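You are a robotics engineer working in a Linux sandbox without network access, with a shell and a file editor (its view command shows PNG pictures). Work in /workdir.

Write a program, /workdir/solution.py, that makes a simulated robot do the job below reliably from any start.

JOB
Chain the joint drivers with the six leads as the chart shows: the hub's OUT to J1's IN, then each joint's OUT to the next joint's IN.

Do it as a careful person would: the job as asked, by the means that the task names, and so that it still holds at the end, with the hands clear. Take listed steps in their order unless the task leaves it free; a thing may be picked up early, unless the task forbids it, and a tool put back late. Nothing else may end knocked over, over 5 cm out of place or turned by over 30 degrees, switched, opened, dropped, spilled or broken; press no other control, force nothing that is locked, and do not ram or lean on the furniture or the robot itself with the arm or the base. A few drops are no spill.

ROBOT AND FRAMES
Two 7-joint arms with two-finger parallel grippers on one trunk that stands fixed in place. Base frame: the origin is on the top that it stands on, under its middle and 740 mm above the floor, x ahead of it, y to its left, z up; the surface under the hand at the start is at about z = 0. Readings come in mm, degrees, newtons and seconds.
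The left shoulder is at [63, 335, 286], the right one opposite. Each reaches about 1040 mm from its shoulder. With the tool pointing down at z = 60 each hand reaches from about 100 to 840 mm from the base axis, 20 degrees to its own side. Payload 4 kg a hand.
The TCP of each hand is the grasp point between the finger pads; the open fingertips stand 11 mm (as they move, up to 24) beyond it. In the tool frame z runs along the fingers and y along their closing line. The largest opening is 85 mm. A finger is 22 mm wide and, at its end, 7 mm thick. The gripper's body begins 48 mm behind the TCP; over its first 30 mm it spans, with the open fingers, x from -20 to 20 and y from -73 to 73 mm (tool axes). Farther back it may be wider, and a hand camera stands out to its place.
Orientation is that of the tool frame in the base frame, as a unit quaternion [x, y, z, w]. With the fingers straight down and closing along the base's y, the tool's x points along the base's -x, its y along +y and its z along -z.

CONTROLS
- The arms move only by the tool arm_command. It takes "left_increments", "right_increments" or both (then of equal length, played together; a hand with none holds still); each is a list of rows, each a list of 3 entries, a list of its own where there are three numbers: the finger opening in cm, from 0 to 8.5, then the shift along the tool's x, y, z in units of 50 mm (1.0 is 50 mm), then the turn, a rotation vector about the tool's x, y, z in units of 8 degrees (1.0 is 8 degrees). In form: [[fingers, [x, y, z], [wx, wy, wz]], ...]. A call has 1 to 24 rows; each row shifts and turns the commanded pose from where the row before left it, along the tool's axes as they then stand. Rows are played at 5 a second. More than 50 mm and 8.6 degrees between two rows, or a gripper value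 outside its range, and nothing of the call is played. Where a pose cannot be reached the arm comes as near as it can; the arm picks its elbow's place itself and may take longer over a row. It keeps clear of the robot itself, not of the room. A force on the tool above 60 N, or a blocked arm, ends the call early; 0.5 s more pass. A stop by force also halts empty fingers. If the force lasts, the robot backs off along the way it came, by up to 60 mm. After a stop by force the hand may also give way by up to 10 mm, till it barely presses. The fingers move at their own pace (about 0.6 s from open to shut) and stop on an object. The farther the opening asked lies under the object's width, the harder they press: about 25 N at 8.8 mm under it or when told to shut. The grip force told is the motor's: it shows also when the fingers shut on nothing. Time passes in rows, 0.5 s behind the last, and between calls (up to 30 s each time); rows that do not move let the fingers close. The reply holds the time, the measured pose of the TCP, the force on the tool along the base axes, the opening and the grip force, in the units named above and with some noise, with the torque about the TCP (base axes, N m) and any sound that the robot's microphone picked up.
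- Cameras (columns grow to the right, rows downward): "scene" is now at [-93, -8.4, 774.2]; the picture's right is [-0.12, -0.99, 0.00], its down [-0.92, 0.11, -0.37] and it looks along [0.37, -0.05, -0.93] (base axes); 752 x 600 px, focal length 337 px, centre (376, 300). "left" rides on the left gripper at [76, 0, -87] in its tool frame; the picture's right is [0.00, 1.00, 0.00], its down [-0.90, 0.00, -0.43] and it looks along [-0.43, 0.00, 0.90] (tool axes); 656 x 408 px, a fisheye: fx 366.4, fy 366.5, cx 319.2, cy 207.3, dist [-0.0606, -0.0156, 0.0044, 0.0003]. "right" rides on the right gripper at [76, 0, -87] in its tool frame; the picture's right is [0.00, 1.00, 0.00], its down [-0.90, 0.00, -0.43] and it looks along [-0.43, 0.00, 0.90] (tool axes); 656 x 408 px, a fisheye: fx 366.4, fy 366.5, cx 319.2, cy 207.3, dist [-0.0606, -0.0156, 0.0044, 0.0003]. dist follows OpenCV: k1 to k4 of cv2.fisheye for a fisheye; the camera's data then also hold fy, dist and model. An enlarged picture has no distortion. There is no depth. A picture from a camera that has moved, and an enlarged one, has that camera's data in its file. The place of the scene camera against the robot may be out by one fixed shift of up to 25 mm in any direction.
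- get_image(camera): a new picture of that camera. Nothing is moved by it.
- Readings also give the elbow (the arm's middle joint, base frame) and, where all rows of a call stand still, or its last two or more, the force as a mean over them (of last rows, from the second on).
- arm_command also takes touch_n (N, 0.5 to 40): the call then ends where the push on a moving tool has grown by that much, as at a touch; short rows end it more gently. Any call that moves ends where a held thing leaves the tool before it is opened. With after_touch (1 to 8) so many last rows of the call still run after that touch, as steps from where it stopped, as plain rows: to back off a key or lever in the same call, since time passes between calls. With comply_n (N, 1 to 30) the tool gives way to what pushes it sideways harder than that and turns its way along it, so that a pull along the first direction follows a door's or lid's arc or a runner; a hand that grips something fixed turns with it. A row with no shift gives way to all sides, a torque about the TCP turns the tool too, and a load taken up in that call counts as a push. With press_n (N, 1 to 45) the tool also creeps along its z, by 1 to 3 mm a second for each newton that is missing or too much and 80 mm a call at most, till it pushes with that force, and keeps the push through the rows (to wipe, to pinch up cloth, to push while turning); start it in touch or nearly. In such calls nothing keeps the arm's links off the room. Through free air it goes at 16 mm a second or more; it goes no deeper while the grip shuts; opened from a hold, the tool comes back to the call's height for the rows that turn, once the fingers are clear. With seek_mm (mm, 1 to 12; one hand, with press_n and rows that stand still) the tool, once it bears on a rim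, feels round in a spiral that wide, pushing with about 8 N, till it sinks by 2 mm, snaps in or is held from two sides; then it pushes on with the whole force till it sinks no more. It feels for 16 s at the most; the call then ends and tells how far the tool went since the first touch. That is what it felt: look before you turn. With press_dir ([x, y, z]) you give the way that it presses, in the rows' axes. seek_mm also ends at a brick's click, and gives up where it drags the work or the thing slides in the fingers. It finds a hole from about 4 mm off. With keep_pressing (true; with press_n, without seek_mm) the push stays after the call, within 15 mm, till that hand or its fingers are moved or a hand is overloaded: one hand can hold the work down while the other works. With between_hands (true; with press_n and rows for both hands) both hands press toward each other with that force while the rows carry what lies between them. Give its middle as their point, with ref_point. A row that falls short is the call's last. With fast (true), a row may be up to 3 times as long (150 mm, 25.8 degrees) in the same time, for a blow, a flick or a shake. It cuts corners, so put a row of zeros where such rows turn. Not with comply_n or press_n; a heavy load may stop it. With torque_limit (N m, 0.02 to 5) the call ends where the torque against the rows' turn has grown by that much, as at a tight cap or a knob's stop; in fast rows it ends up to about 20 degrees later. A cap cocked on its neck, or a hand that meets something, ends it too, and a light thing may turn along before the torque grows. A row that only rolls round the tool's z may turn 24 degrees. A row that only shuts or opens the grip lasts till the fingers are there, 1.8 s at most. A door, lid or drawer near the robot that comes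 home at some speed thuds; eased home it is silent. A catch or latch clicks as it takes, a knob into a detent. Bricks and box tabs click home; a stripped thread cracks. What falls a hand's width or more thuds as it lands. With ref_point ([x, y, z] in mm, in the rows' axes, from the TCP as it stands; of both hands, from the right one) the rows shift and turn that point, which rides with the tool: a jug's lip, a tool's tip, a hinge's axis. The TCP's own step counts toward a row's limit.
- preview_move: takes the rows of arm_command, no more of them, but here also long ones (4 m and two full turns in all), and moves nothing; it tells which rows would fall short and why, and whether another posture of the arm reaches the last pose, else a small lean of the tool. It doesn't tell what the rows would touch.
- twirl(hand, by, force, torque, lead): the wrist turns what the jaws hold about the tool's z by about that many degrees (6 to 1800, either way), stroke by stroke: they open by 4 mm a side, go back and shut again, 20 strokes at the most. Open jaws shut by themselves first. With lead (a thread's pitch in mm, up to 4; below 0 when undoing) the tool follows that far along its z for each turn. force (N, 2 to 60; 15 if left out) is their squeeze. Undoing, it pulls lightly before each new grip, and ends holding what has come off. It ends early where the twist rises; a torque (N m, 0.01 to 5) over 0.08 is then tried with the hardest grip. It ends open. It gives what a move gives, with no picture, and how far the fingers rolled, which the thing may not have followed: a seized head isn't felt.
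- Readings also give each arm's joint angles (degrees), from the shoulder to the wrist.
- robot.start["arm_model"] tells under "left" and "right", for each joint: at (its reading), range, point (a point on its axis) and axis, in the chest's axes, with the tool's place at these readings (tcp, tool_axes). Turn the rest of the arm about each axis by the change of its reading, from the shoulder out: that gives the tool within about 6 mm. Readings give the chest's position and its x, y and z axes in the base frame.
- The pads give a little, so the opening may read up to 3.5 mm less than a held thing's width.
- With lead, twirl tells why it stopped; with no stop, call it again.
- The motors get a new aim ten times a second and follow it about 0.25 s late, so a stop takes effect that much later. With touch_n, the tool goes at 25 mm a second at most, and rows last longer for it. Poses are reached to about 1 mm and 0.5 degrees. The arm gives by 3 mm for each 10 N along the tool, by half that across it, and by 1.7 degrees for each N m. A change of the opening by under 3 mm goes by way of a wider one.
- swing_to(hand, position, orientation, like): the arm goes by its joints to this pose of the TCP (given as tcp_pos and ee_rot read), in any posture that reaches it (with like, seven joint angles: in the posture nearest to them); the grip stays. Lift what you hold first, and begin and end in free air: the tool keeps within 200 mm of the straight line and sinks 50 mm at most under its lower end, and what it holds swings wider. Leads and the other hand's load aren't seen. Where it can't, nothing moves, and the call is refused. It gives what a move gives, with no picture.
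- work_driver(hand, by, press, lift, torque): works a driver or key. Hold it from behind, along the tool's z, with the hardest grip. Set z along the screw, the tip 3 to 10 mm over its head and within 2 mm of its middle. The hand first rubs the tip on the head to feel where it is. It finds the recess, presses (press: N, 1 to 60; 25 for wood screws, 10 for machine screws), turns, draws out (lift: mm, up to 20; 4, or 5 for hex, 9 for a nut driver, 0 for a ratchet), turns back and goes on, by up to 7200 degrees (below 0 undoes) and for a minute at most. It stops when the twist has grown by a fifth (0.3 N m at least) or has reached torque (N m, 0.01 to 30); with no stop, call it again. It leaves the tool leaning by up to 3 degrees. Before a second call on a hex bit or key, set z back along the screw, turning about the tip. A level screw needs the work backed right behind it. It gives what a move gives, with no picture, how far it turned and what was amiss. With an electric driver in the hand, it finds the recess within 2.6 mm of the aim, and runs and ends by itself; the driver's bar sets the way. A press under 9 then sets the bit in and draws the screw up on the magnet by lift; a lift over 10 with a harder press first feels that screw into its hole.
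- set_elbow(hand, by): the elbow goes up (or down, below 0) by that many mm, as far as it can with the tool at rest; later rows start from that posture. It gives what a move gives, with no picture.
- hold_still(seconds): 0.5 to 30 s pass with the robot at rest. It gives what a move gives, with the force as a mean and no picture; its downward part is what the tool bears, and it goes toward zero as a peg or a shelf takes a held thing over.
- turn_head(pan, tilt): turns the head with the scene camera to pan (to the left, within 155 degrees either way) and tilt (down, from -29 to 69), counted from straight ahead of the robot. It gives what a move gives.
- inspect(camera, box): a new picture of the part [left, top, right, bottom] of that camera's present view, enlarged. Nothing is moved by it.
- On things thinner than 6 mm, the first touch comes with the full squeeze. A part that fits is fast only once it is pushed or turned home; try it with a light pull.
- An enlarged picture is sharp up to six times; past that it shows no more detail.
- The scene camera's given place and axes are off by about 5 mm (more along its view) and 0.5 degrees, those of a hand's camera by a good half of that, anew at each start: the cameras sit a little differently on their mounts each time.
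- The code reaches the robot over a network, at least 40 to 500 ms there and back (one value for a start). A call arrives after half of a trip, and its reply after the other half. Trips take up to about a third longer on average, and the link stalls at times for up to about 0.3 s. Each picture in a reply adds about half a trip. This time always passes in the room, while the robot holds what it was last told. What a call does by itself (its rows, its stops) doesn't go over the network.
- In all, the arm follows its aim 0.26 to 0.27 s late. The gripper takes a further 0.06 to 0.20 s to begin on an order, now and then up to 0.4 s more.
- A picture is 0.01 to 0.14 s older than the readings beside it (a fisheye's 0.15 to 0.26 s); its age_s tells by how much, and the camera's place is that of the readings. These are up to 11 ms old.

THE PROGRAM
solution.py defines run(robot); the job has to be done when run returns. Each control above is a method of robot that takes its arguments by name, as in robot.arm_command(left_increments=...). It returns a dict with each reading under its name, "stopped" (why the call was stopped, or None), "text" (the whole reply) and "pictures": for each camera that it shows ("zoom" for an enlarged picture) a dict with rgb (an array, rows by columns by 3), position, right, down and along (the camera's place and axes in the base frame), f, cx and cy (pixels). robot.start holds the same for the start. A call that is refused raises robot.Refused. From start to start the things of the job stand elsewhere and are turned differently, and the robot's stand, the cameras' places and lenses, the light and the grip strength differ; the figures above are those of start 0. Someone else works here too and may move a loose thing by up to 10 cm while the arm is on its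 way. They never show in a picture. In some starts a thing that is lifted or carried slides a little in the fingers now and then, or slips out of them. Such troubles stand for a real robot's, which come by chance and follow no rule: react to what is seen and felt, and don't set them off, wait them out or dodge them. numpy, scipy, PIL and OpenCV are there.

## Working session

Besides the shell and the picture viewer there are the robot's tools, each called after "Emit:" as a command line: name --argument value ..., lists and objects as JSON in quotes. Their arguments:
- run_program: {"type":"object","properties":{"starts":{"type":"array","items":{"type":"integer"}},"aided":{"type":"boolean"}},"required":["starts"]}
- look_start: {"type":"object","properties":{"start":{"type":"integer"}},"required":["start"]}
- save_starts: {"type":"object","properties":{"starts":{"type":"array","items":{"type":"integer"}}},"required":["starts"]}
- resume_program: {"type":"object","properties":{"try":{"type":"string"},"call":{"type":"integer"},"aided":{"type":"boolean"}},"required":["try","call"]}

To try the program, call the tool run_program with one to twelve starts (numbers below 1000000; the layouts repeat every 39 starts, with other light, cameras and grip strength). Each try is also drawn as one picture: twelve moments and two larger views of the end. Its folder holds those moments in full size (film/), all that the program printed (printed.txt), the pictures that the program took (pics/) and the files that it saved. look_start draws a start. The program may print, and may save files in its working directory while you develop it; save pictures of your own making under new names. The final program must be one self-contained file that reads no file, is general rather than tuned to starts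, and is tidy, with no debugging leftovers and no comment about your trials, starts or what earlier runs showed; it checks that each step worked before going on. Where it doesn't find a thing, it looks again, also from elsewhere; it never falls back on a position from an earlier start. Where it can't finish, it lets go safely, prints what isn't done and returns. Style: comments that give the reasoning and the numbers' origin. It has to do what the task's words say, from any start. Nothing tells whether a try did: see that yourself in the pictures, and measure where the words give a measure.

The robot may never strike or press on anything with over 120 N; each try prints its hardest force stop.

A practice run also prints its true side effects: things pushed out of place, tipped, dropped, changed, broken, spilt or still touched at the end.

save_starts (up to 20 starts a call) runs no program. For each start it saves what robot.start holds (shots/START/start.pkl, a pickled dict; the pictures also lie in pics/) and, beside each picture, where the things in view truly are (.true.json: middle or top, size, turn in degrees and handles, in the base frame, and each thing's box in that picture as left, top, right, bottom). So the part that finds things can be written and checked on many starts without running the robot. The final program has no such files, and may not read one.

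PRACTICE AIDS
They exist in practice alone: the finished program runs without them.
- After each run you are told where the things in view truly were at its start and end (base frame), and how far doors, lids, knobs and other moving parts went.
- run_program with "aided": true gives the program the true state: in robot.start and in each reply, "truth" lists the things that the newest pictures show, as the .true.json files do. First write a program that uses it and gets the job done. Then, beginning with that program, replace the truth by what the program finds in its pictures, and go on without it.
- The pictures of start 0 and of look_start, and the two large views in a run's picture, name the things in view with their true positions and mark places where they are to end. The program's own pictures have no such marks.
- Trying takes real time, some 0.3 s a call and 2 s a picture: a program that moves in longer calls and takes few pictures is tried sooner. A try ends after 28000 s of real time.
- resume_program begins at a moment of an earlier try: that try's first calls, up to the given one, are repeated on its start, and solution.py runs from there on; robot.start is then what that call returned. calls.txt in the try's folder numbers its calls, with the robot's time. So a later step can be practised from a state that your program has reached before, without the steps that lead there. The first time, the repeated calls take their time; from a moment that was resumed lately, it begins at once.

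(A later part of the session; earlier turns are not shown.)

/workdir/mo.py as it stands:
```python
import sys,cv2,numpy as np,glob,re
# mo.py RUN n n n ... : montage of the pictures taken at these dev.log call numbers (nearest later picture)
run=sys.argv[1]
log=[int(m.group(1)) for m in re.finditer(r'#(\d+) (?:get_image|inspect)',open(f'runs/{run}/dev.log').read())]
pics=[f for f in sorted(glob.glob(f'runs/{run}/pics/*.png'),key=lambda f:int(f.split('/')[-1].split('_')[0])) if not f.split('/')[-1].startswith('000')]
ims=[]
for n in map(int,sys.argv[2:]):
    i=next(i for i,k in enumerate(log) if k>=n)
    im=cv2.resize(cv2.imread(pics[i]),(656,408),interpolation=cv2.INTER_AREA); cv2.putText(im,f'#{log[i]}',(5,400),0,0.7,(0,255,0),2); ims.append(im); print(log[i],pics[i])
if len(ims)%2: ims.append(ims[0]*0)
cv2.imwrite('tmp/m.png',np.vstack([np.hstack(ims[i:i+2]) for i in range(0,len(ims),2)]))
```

```bash
cd /workdir && grep -l "^regrip\|regrip first" runs/*/printed.txt; for f in $(grep -l "regrip first" runs/*/printed.txt); do echo $f; cat $f; done; for f in runs/02[5-7]_start*/dev.log; do grep -B8 -A16 "^> ease_in" $f | grep "^> insert\|press_n': 2[24]\|press_n': 38\|^< ease" | sed 's/ q \[[^]]*\]//; s/arm_c//; s/   #[0-9]* t[0-9]* //' | cut -c1-90 | awk -v f=$f 'BEGIN{ORS=""} {a=a $0 "\n"} /^< ease_in False/{print f "\n" a; a=""} /^< ease_in True/{a=""}'; done
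```

```text
runs/022_start0/printed.txt
runs/022_start12/printed.txt
runs/022_start0/printed.txt
grip Grip(back=14, pitch=0, reverse=False, wide=True) sign 1
hard first 5.9 False then -8.6 True
comply first 7.3 False then 4.2 False
plus first 6.1 False then 2.3 False
minus first 6.2 False then 0.6 True
light first 5.9 False then -9.6 False
  reseat False
regrip first -8.0 False then -7.9 False
  reseat False
   behind at -24.7
behind first -9.8 False then -6.3 False
  reseat False
runs/022_start12/printed.txt
grip Grip(back=14, pitch=0, reverse=False, wide=True) sign -1
hard first 4.8 False then -8.0 True
comply first 5.9 False then -2.5 True
plus first 6.4 False then 0.4 True
minus first 4.2 False then 1.9 False
light first 3.0 False then -8.1 True
regrip first 3.7 False then -4.6 True
   behind at 0.6
behind first 6.4 False then -5.5 True
runs/025_start14/dev.log
> insert G(14, -20, False, True) [J1 OUT] 
 r {'press_n': 22} [241.3  58.   62.4] F [-15.2  -0.7   4.3] w 15.2  
 r {'press_n': 24} [249.5  58.   61.7] F [-23.3   0.2   3. ] w 14.7  
 r {'press_n': 38} [249.9  57.8  61.9] F [-37.6  -2.7   5.7] w 14.7  
< ease_in False
runs/026_start37/dev.log
> insert G(17, 10, False, True) [J2 IN] 
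 r {'press_n': 22} [255.2 131.2  63.3] F [-15.7  -0.3   6.5] w 15.4  
 r {'press_n': 24} [255.4 126.9  60.4] F [-24.4  -7.4   4.4] w 0.0  
 r {'press_n': 38} [255.6 128.6  61.3] F [-38.2  -7.1  10. ] w 0.0  
< ease_in False
runs/026_start60/dev.log
> insert G(14, -10, False, True)+3.2 [J1 OUT] 
 r {'press_n': 22} [196.6 -43.2  66.5] F [-11.7  -0.8   4.3] w 14.8  
 r {'press_n': 24} [203.4 -43.3  66.2] F [-26.4   1.7   3.9] w 14.8  
 r {'press_n': 38} [203.8 -43.   65.1] F [-37.9   2.5   2.8] w 14.8  
< ease_in False
runs/027_start48/dev.log
> insert G(17, 10, False, True) [J5 OUT] 
 l {'press_n': 22} [ 199.7 -286.5   64.4] F [-21.7   8.2   8.6] w 15.0  
 l {'press_n': 24} [ 201.8 -286.4   62. ] F [-22.9   6.5   3.8] w 15.0  
 l {'press_n': 24} [ 203.4 -286.3   60.6] F [-22.3   5.3   1.9] w 15.0  
 l {'press_n': 38} [ 205.1 -286.6   60.1] F [-38.2  10.8   3.2] w 15.0  
< ease_in False
runs/027_start48/dev.log
> insert G(17, 10, False, True) [J5 OUT] 
 l {'press_n': 22} [ 200.7 -286.6   64.3] F [-22.5   6.2   8.1] w 15.0  
 l {'press_n': 24} [ 202.6 -286.1   62.2] F [-23.1   5.4   4.3] w 15.0  
 l {'press_n': 38} [ 205.1 -285.9   60.3] F [-36.4   8.4   4.3] w 14.7  
< ease_in False
runs/027_start49/dev.log
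 l {'press_n': 22} [ 196.2 -336.9   62.5] F [-21.2   6.4   4.4] w 15.3  
 l {'press_n': 22, 'seek_mm': 4} [ 202.6 -337.2   66.2] F [-2.1  0.4  0.3] w 15.4 stopped 
 l {'press_n': 24} [ 206.  -337.    64.5] F [-27.7  13.    1.4] w 15.3  
 l {'press_n': 38} [ 205.9 -336.9   64.8] F [-38.6  15.8  -1. ] w 15.3  
< ease_in False
runs/027_start99/dev.log
> insert G(14, -10, False, False) [J1 OUT] 
 l {'press_n': 22} [192.7 -41.5  61.7] F [-20.9  -0.7   1.8] w 15.1  
 l {'press_n': 24} [203.7 -41.8  61.2] F [-19.2   1.5   3.8] w 14.9  
 l {'press_n': 38} [204.  -40.6  60.8] F [-38.9   2.4   4.7] w 14.9  
< ease_in False
runs/027_start99/dev.log
> insert G(17, 10, True, True) [J1 OUT] 
 l {'press_n': 22} [195.3 -42.1  62.6] F [-22.    1.1   5.8] w 14.9  
 l {'press_n': 22, 'seek_mm': 4} [202.2 -41.9  66.2] F [-2.2 -0.6  0.7] w 14.9 stopped in 
 l {'press_n': 24} [205.4 -41.4  64.9] F [-23.4  -1.5  -1.1] w 14.9  
 l {'press_n': 38} [205.4 -41.5  64.8] F [-39.6  -0.3  -0.2] w 14.9  
< ease_in False
```

```bash
cd /workdir && python3 mo.py 027_start43 495 505 && cp tmp/m.png tmp/a.png && python3 mo.py 027_start48 697 745 && cp tmp/m.png tmp/b.png && python3 mo.py 027_start113 908 935 && cp tmp/m.png tmp/c.png && python3 -c "
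import cv2,numpy as np
cv2.imwrite('tmp/m.png',np.vstack([cv2.imread(f'tmp/{n}.png') for n in 'abc']))"; sed -n 683,720p runs/027_start43/dev.log | grep -v "arm_c\|get_image" | cut -c1-200
```

```text
501 runs/027_start43/pics/553_right.png
526 runs/027_start43/pics/579_right.png
700 runs/027_start48/pics/758_left.png
747 runs/027_start48/pics/806_right.png
911 runs/027_start113/pics/970_left.png
938 runs/027_start113/pics/997_right.png
> plug_in [[J5 OUT] [J6 IN]] 
> locate red 
   #495 t800 swing l  [330.4 600.5 379.9] F [0.2 0.9 0.4] w 85.3 q [-45   9   1  83   0  88 136]  
   #496 t806 swing r  [230.    0.3 340.2] F [-0.9 -0.6  0.4] w 85.3 q [ 59   9  -4  91   1  80 117]  
   #497 preview r every row is in reach
< locate [[red(167.5,269.9,7,h-23.0,s0.90) red(147.3,222.0,7,h-22.5,s0.84)] _]
> plan [[C:red(147.3,222.0,7,h-22.5,s0.84) [J5 OUT] 0.0] [C:red(167.5,269.9,7,h-23.0,s0.90) [J6 IN] 30.0]] 
   #502 preview r right hand would fall short: row 2, 3 (row 2: the arm would meet the robot's body; short by 4.0 mm and 0.0 degrees; no clear posture reaches the last pose from here)
   #503 preview r right hand would fall short: row 4, 5 (row 4: the arm would meet the robot's body; short by 6.0 mm and 0.0 degrees; no clear posture reaches the last pose from here)
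   #504 preview r right hand would fall short: row 2, 3 (row 2: the arm would meet the robot's body; short by 16.0 mm and 0.0 degrees; no clear posture reaches the last pose from here)
   #505 preview r right hand would fall short: row 4, 5 (row 4: the arm would meet the robot's body; short by 19.0 mm and 0.0 degrees; no clear posture reaches the last pose from here)
   #506 preview r right hand would fall short: row 1, 2, 3, 4, 5 (row 1: the arm would meet the other arm; short by 41.0 mm and 59.0 degrees; no clear posture reaches the last pose from here)
   #507 preview r right hand would fall short: row 6, 7 (row 6: the arm would meet the robot's body; short by 10.0 mm and 0.0 degrees; no clear posture reaches the last pose from here)
   #508 preview r right hand would fall short: row 1, 2, 3, 4, 5 (row 1: the arm would meet the other arm; short by 44.0 mm and 61.0 degrees; no clear posture reaches the last pose from here)
   #509 preview r right hand would fall short: row 6, 7 (row 6: the arm would meet the robot's body; short by 22.0 mm and 0.0 degrees; no clear posture reaches the last pose from here)
   #510 preview r right hand would fall short: row 2, 3 (row 2: the arm would meet the robot's body; short by 19.0 mm and 0.0 degrees; no clear posture reaches the last pose from here)
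   #511 preview r right hand would fall short: row 4, 5 (row 4: the arm would meet the robot's body; short by 20.0 mm and 0.0 degrees; no clear posture reaches the last pose from here)
   #512 preview r right hand would fall short: row 1, 2, 3 (row 1: the arm would meet the robot's body; short by 5.0 mm and 1.0 degrees; no clear posture reaches the last pose from here)
   #513 preview r right hand would fall short: row 3, 4, 5 (row 3: the arm would meet the robot's body; short by 3.0 mm and 0.0 degrees; no clear posture reaches the last pose from here)
   #514 preview r right hand would fall short: row 1, 2, 3, 4, 5 (row 1: the arm would meet the other arm; short by 48.0 mm and 63.0 degrees; no clear posture reaches the last pose from here)
   #515 preview r right hand would fall short: row 6, 7 (row 6: the arm would meet the robot's body; short by 32.0 mm and 0.0 degrees; no clear posture reaches the last pose from here)
   #516 preview r right hand would fall short: row 3 (row 3: the arm would meet the robot's body; short by 24.0 mm and 0.0 degrees; no clear posture reaches the last pose from here; it does with the t
   #517 preview r right hand would fall short: row 5 (row 5: the arm would meet the robot's body; short by 24.0 mm and 0.0 degrees; no clear posture reaches the last pose from here; it does with the t
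   #518 preview r right hand would fall short: row 2, 3 (row 2: the arm would meet the robot's body; short by 8.0 mm and 0.0 degrees; no clear posture reaches the last pose from here)
   #519 preview r right hand would fall short: row 4, 5 (row 4: the arm would meet the robot's body; short by 7.0 mm and 0.0 degrees; no clear posture reaches the last pose from here)
   #520 preview r right hand would fall short: row 1, 2, 3, 4, 5, 6, 7, 8, 9 (row 1: the arm would meet the other arm; short by 37.0 mm and 57.0 degrees; another posture of the arm reaches the last po
   #521 preview r every row is in reach
< plan [M(34.5 right red(167.5,269.9,7,h-23.0,s0.90) ('J6', 'IN') G(17, 10, True, True) True) [P(240.0,170.0,170.0,y-0,p15) P(240.0,170.0,170.0,y157,p-10)]]
> look_closely red(167.5,269.9,7,h-23.0,s0.90) 
   #522 preview r every row is in reach
```

View /workdir/tmp/m.png

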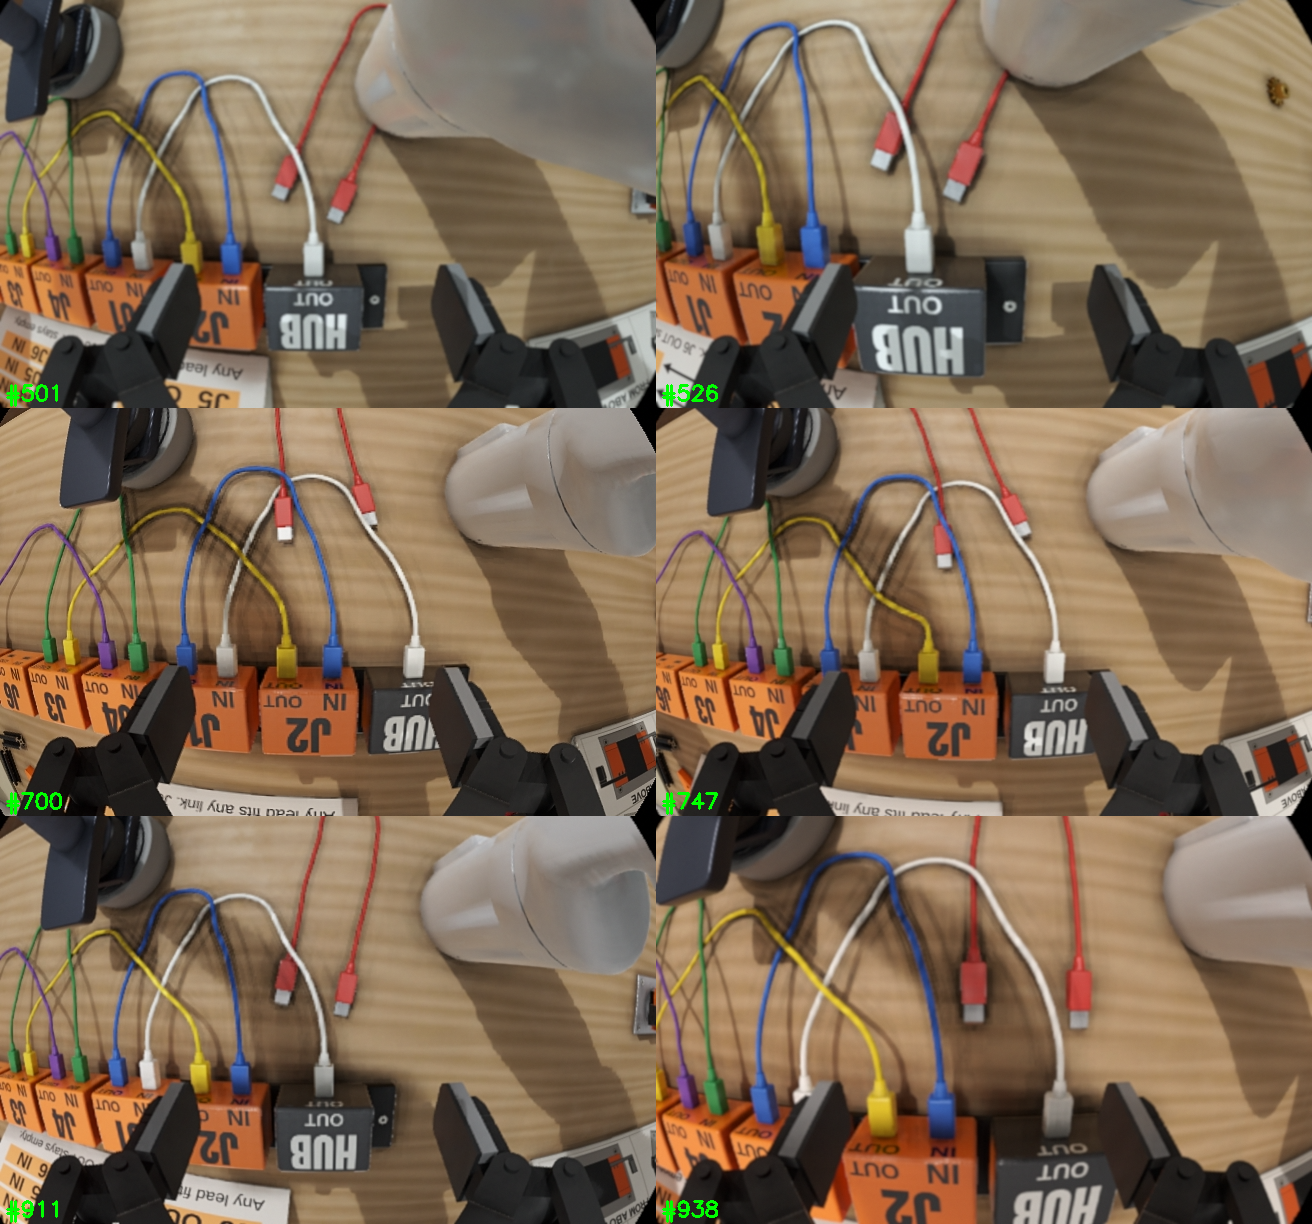

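```bash
cd /workdir && python3 mo.py 027_start48 100 130 148 168 252 285 && cp tmp/m.png tmp/m1.png; python3 mo.py 027_start99 53 117 232 294 335 438; sed -n 180,245p runs/027_start48/dev.log | grep -v "preview\|get_image" | sed 's/ q \[[^]]*\]//' | cut -c1-200 | grep -v "^[<>] \(plan\|locate\|look\)"
```

```text
103 runs/027_start48/pics/124_right.png
132 runs/027_start48/pics/158_right.png
151 runs/027_start48/pics/180_right.png
171 runs/027_start48/pics/202_right.png
253 runs/027_start48/pics/292_left.png
287 runs/027_start48/pics/329_right.png
57 runs/027_start99/pics/068_right.png
120 runs/027_start99/pics/142_right.png
236 runs/027_start99/pics/270_right.png
295 runs/027_start99/pics/333_left.png
335 runs/027_start99/pics/376_left.png
441 runs/027_start99/pics/487_left.png
> plug_in [[J1 OUT] [J2 IN]] 
   #131 t182 arm_c r  [164.2  49.  216.1] F [ 0.5 -0.5 -1.2] w 85.1  
   #135 t185 arm_c r  [205.   17.1 136.3] F [-0.6  0.1 -0.4] w 85.1  
> pick M(15.0 right blu(176.6,8.3,7,h-21.5,s0.84) ('J1', 'OUT') G(3, 0, True, True) False) [] 
   #138 t192 arm_c r  [179.5  10.8  95.7] F [-0.3  0.3  0. ] w 32.2  
   #139 t194 arm_c r  [174.1   8.9  87.6] F [0.2 0.1 0. ] w 32.2  
   #140 t197 arm_c r {'touch_n': 6} [174.8   9.3  31.7] F [-0.4 -0.3  1.4] w 32.5 stopped in row 14 (right hand): the force on the tool changed by as much as was asked; the commanded pose now lies on 
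   #141 t199 arm_c r  [175.    9.9  33.1] F [-0.4 -0.2  3.7] w 15.1  
< pick M(15.0 right blu(176.6,8.3,7,h-21.5,s0.84) ('J1', 'OUT') G(3, 0, True, True)+3.2 False)
> put_down M(15.0 right blu(176.6,8.3,7,h-21.5,s0.84) ('J1', 'OUT') G(3, 0, True, True)+3.2 False) C:blu(176.5,8.4,7,h-21.5,s0.82) -(217.4,179.8,40,h-0.1,s1.00) 
   #143 t202 arm_c r  [159.6  39.   96.3] F [ 0.6  0.1 -0.1] w 15.1  
   #144 t206 arm_c r {'touch_n': 5} [159.3  39.8  45.6] F [-0.2  0.5  0.5] w 15.0 stopped in row 13 (right hand): the force on the tool changed by as much as was asked; the commanded pose now lies on 
< put_down None
   #145 t207 arm_c r  [159.2  40.   44.7] F [ 1.6  0.  -1.1] w 22.3  
   #146 t210 arm_c r {'touch_n': 5} [159.7  40.2 104.5] F [-1.1  1.4  0.9] w 22.3  
< plug_in None
> plug_in [[J1 OUT] [J2 IN]] 
   #147 t212 arm_c r  [159.9  40.8 109.9] F [ 0.   0.1 -1. ] w 22.3  
   #149 t217 arm_c r  [162.4  38.3 191.9] F [ 0.7  0.5 -0.4] w 85.0  
   #150 t219 arm_c r  [163.3  38.4 216.3] F [-0.2 -0.9 -0.5] w 85.0  
   #154 t222 arm_c r  [209.7  46.9 135.9] F [ 0.5 -0.1 -0.3] w 85.0  
   #155 t223 arm_c r  [209.5  46.9 136.2] F [0.1 0.3 0.3] w 85.0  
> pick M(26.1 right blu(178.9,34.6,7,h-26.8,s0.81) ('J1', 'OUT') G(-12, -20, False, False) False) [] 
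   #158 t226 arm_c r  [165.1  42.1  84.7] F [ 0.  -0.4  0.4] w 22.2  
   #159 t230 arm_c r {'touch_n': 6} [182.   31.9  26.8] F [-0.4 -0.2  0.1] w 22.2  
   #160 t231 arm_c r  [182.2  33.1  27.2] F [-0.3  0.7  1.1] w 14.9  
< pick M(26.1 right blu(178.9,34.6,7,h-26.8,s0.81) ('J1', 'OUT') G(-12, -20, False, False) False)
> put_down M(26.1 right blu(178.9,34.6,7,h-26.8,s0.81) ('J1', 'OUT') G(-12, -20, False, False) False) C:blu(179.4,34.4,7,h-27.5,s0.91) -(217.4,179.8,40,h-0.1,s1.00) 
   #162 t235 arm_c r  [166.6 134.3  93. ] F [0.2 0.3 0.1] w 14.9  
   #163 t238 arm_c r {'touch_n': 5} [166.1 132.9  38.5] F [-0.3  0.5 -0.7] w 14.9 stopped in row 13 (right hand): the force on the tool changed by as much as was asked; the commanded pose now lies on 
< put_down None
   #164 t240 arm_c r  [166.1 133.   38.6] F [-0.7  0.3  0.3] w 22.3  
   #165 t244 arm_c r {'touch_n': 5} [146.2 137.4  95.2] F [-0.1 -0.3 -0.3] w 22.3  
< plug_in None
> plug_in [[J1 OUT] [J2 IN]] 
```

View /workdir/tmp/m1.png

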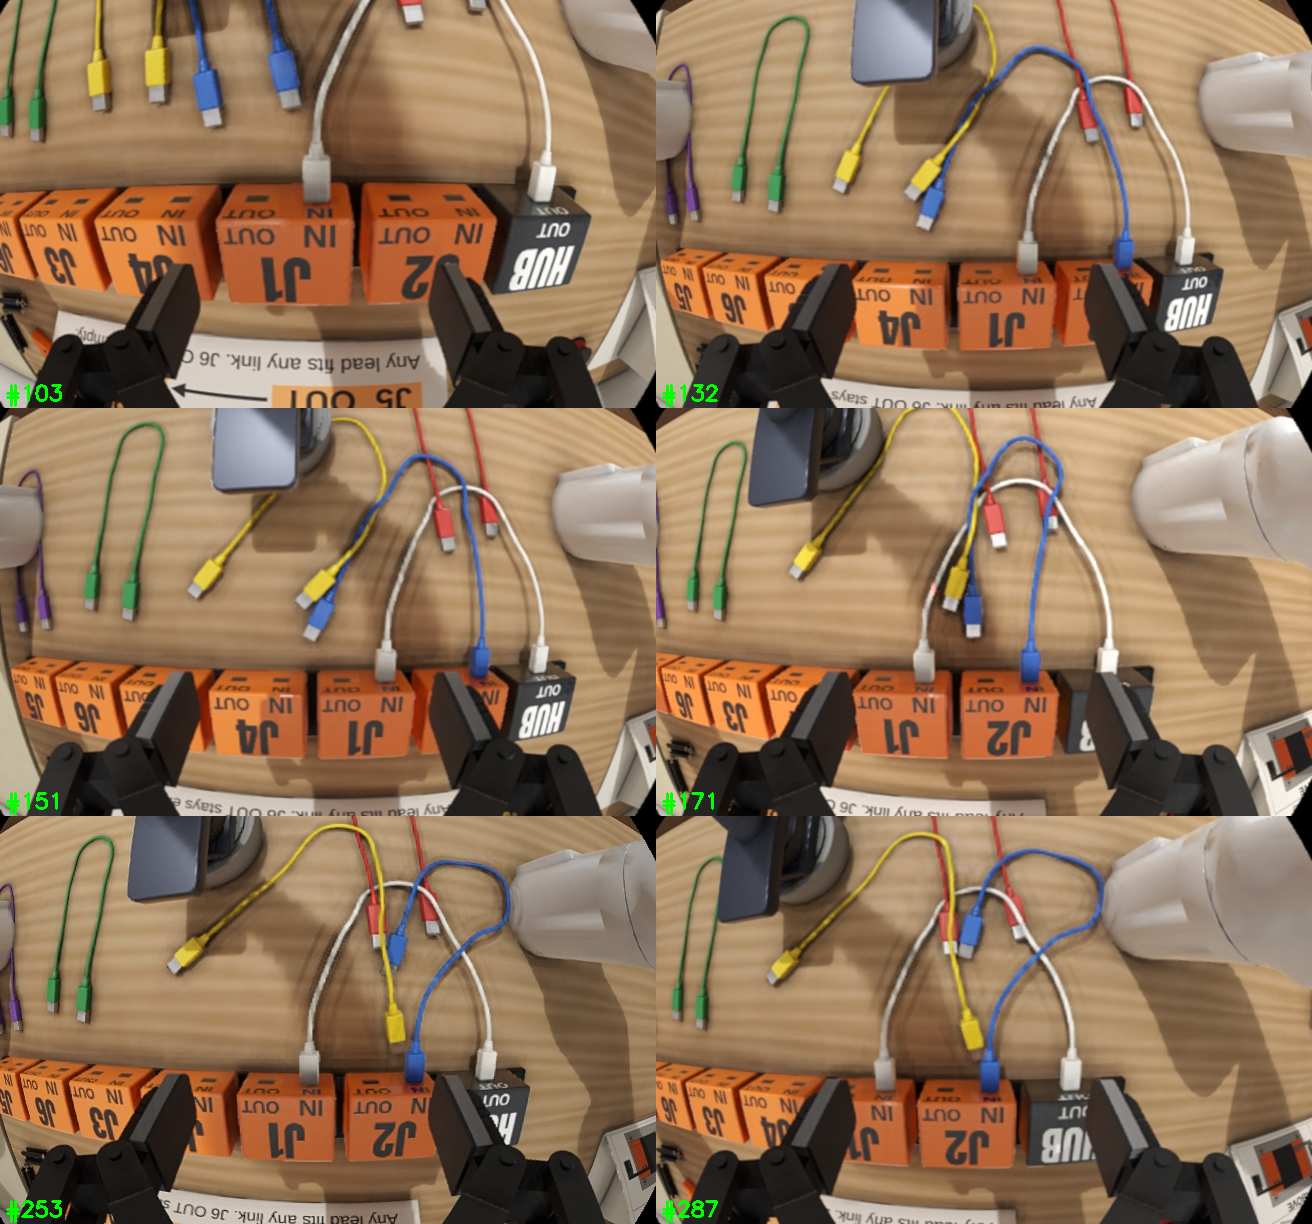

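View /workdir/tmp/m.png

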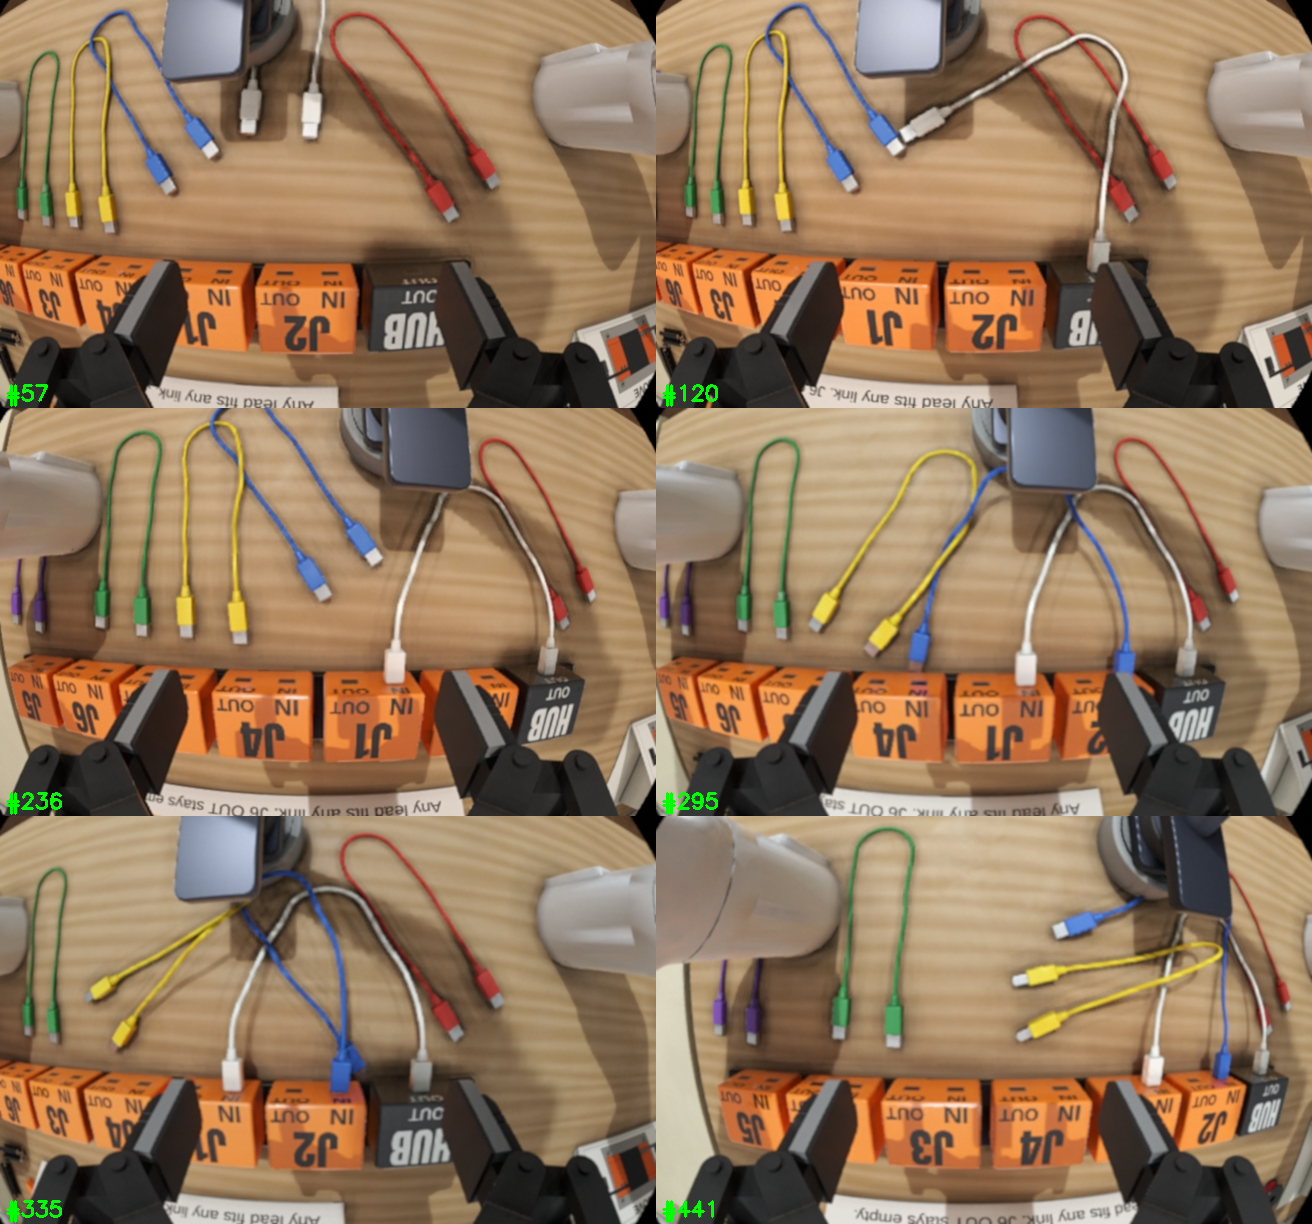

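```bash
cd /workdir && for d in runs/02[0-7]_start*; do r=$(basename $d); python3 sm.py $r 2>/dev/null | grep -A1 ROLL | grep -v "^--" | sed "s/^/$r /" | cut -c1-130; done | awk '{ $3="";$4="";$5=""; print}' | head -70
```

```text
020_start0 12    l red(127,-219,h12,0.88) J5O c4.0 g20/0R dir slide(99,-198) ROLL touch#395
020_start0 13    l red(166,-211,h25,0.87) J5O c17.9 g75/22 stg slide(100,-187)
020_start25 12    ~ ~ l red(224,-243,h20,0.47) J5O c12.0 g14/0 dir ROLL
020_start25 13    l red(88,-172,h94,0.91) J5O c9.0 g14/10 stg ROLL
020_start25 14    l red(215,-221,h-5,0.93) J5O c0.0 g14/0 dir in
020_start25 15    l red(135,-85,h74,0.56) J6I c12.0 g14/0 dir ROLL
020_start25 16    l red(234,-228,h23,0.72) J6I c2.7 g24/0 dir seek in PUSH ~ ~ ~
020_start5 14    l red(121,-217,h51,0.91) J5O c20.2 g24/10Rn dir slide(101,-217) ROLL
020_start5 15    l red(160,-203,h21,0.93) J5O c6.5 g14/0Rn dir in
025_start14 8    r gre(214,-105,h6,0.87) J4I c0.0 g14/0 dir ROLL
025_start14 9    r gre(209,-114,h-21,0.91) J4I c3.7 g24/-10 dir seek in
026_start60 9    r blu(133,140,h45,0.75) J1O c7.6 g20/-10Rn dir slide(135,120) ROLL
026_start60 10    r blu(157,136,h44,0.90) J1O c8.0 g20/0 dir ->stg touch#289 slide(117,194) put touch#292
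026_start60 16    r yel(115,-102,h-71,0.89) J2O c3.0 g14/0R dir ROLL
026_start60 17    r yel(154,-91,h-54,0.88) J2O c3.0 g14/0R dir ROLL
026_start60 18    ~ ~ l yel(153,-92,h-55,0.88) J2O c7.5 g17/10 dir touch#450 high+2.6 ROLL
026_start60 19    l yel(114,-103,h-74,0.90) J3I c7.5 g17/10 dir ROLL
026_start60 20    l yel(155,-144,h-37,0.82) J3I c0.0 g14/0 dir EASE in
027_start26 12    l red(209,-199,h-6,0.82) J6I c2.5 g14/-10n dir slip#459 ->stg ROLL
027_start26 13    l red(209,-199,h0,0.82) J6I c7.5 g14/0n dir ROLL touch#489 touch#490
027_start26 14    l red(207,-196,h2,0.79) J6I c15.2 g45/10 stg MISS
027_start26 15    l red(207,-196,h0,0.80) J6I c4.7 g24/0 dir ROLL
027_start26 16    l red(207,-196,h1,0.77) J6I c10.7 g24/-20 dir ROLL
027_start26 17    l red(206,-196,h0,0.82) J6I c17.7 g24/0R dir ROLL
027_start26 18    l red(207,-196,h0,0.78) J6I c20.2 g65/15n stg slide(187,-191)
027_start40 8    ~ ~ l yel(259,-26,h32,0.85) J3I c3.7 g24/-20 dir touch#313 slide(242,-36) ROLL
027_start40 9    l yel(258,-26,h29,0.85) J3I c11.0 g20/-20 dir slide(241,-36) ROLL
027_start40 10    l yel(242,-55,h-21,0.84) J3I c0.5 g17/0 dir in
027_start43 14    l red(9,-111,h120,0.85) J5O c8.0 g14/0 stg ROLL
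027_start43 15    l red(88,-180,h33,0.91) J5O c3.0 g14/0R dir slide(71,-191) ROLL
027_start43 16    l red(78,-246,h-17,0.89) J5O c15.2 g65/0 stg slide(59,-199)
027_start43 17    l red(44,-232,h-40,0.86) J5O c9.0 g14/-10 stg ROLL
027_start43 18    l red(161,-187,h14,0.86) J5O c1.5 g17/10 dir ROLL
027_start43 19    l red(141,-121,h43,0.82) J5O c14.5 g3/-10n stg put
027_start43 20    l red(81,-220,h-19,0.90) J5O c11.7 g24/-10 stg ROLL
027_start43 21    START-OVER ~ ~ POP#880 FETCH
027_start99 14    l yel(129,-118,h-76,0.90) J2O c1.5 g17/10 dir ROLL
027_start99 15    l yel(128,-119,h-77,0.90) J2O c9.0 g14/0R dir ROLL
027_start99 16    ~ l yel(126,-102,h-68,0.80) J2O c15.0 g24/0Rn dir touch#587 seek high+0.1 ->stg put touch#594
```

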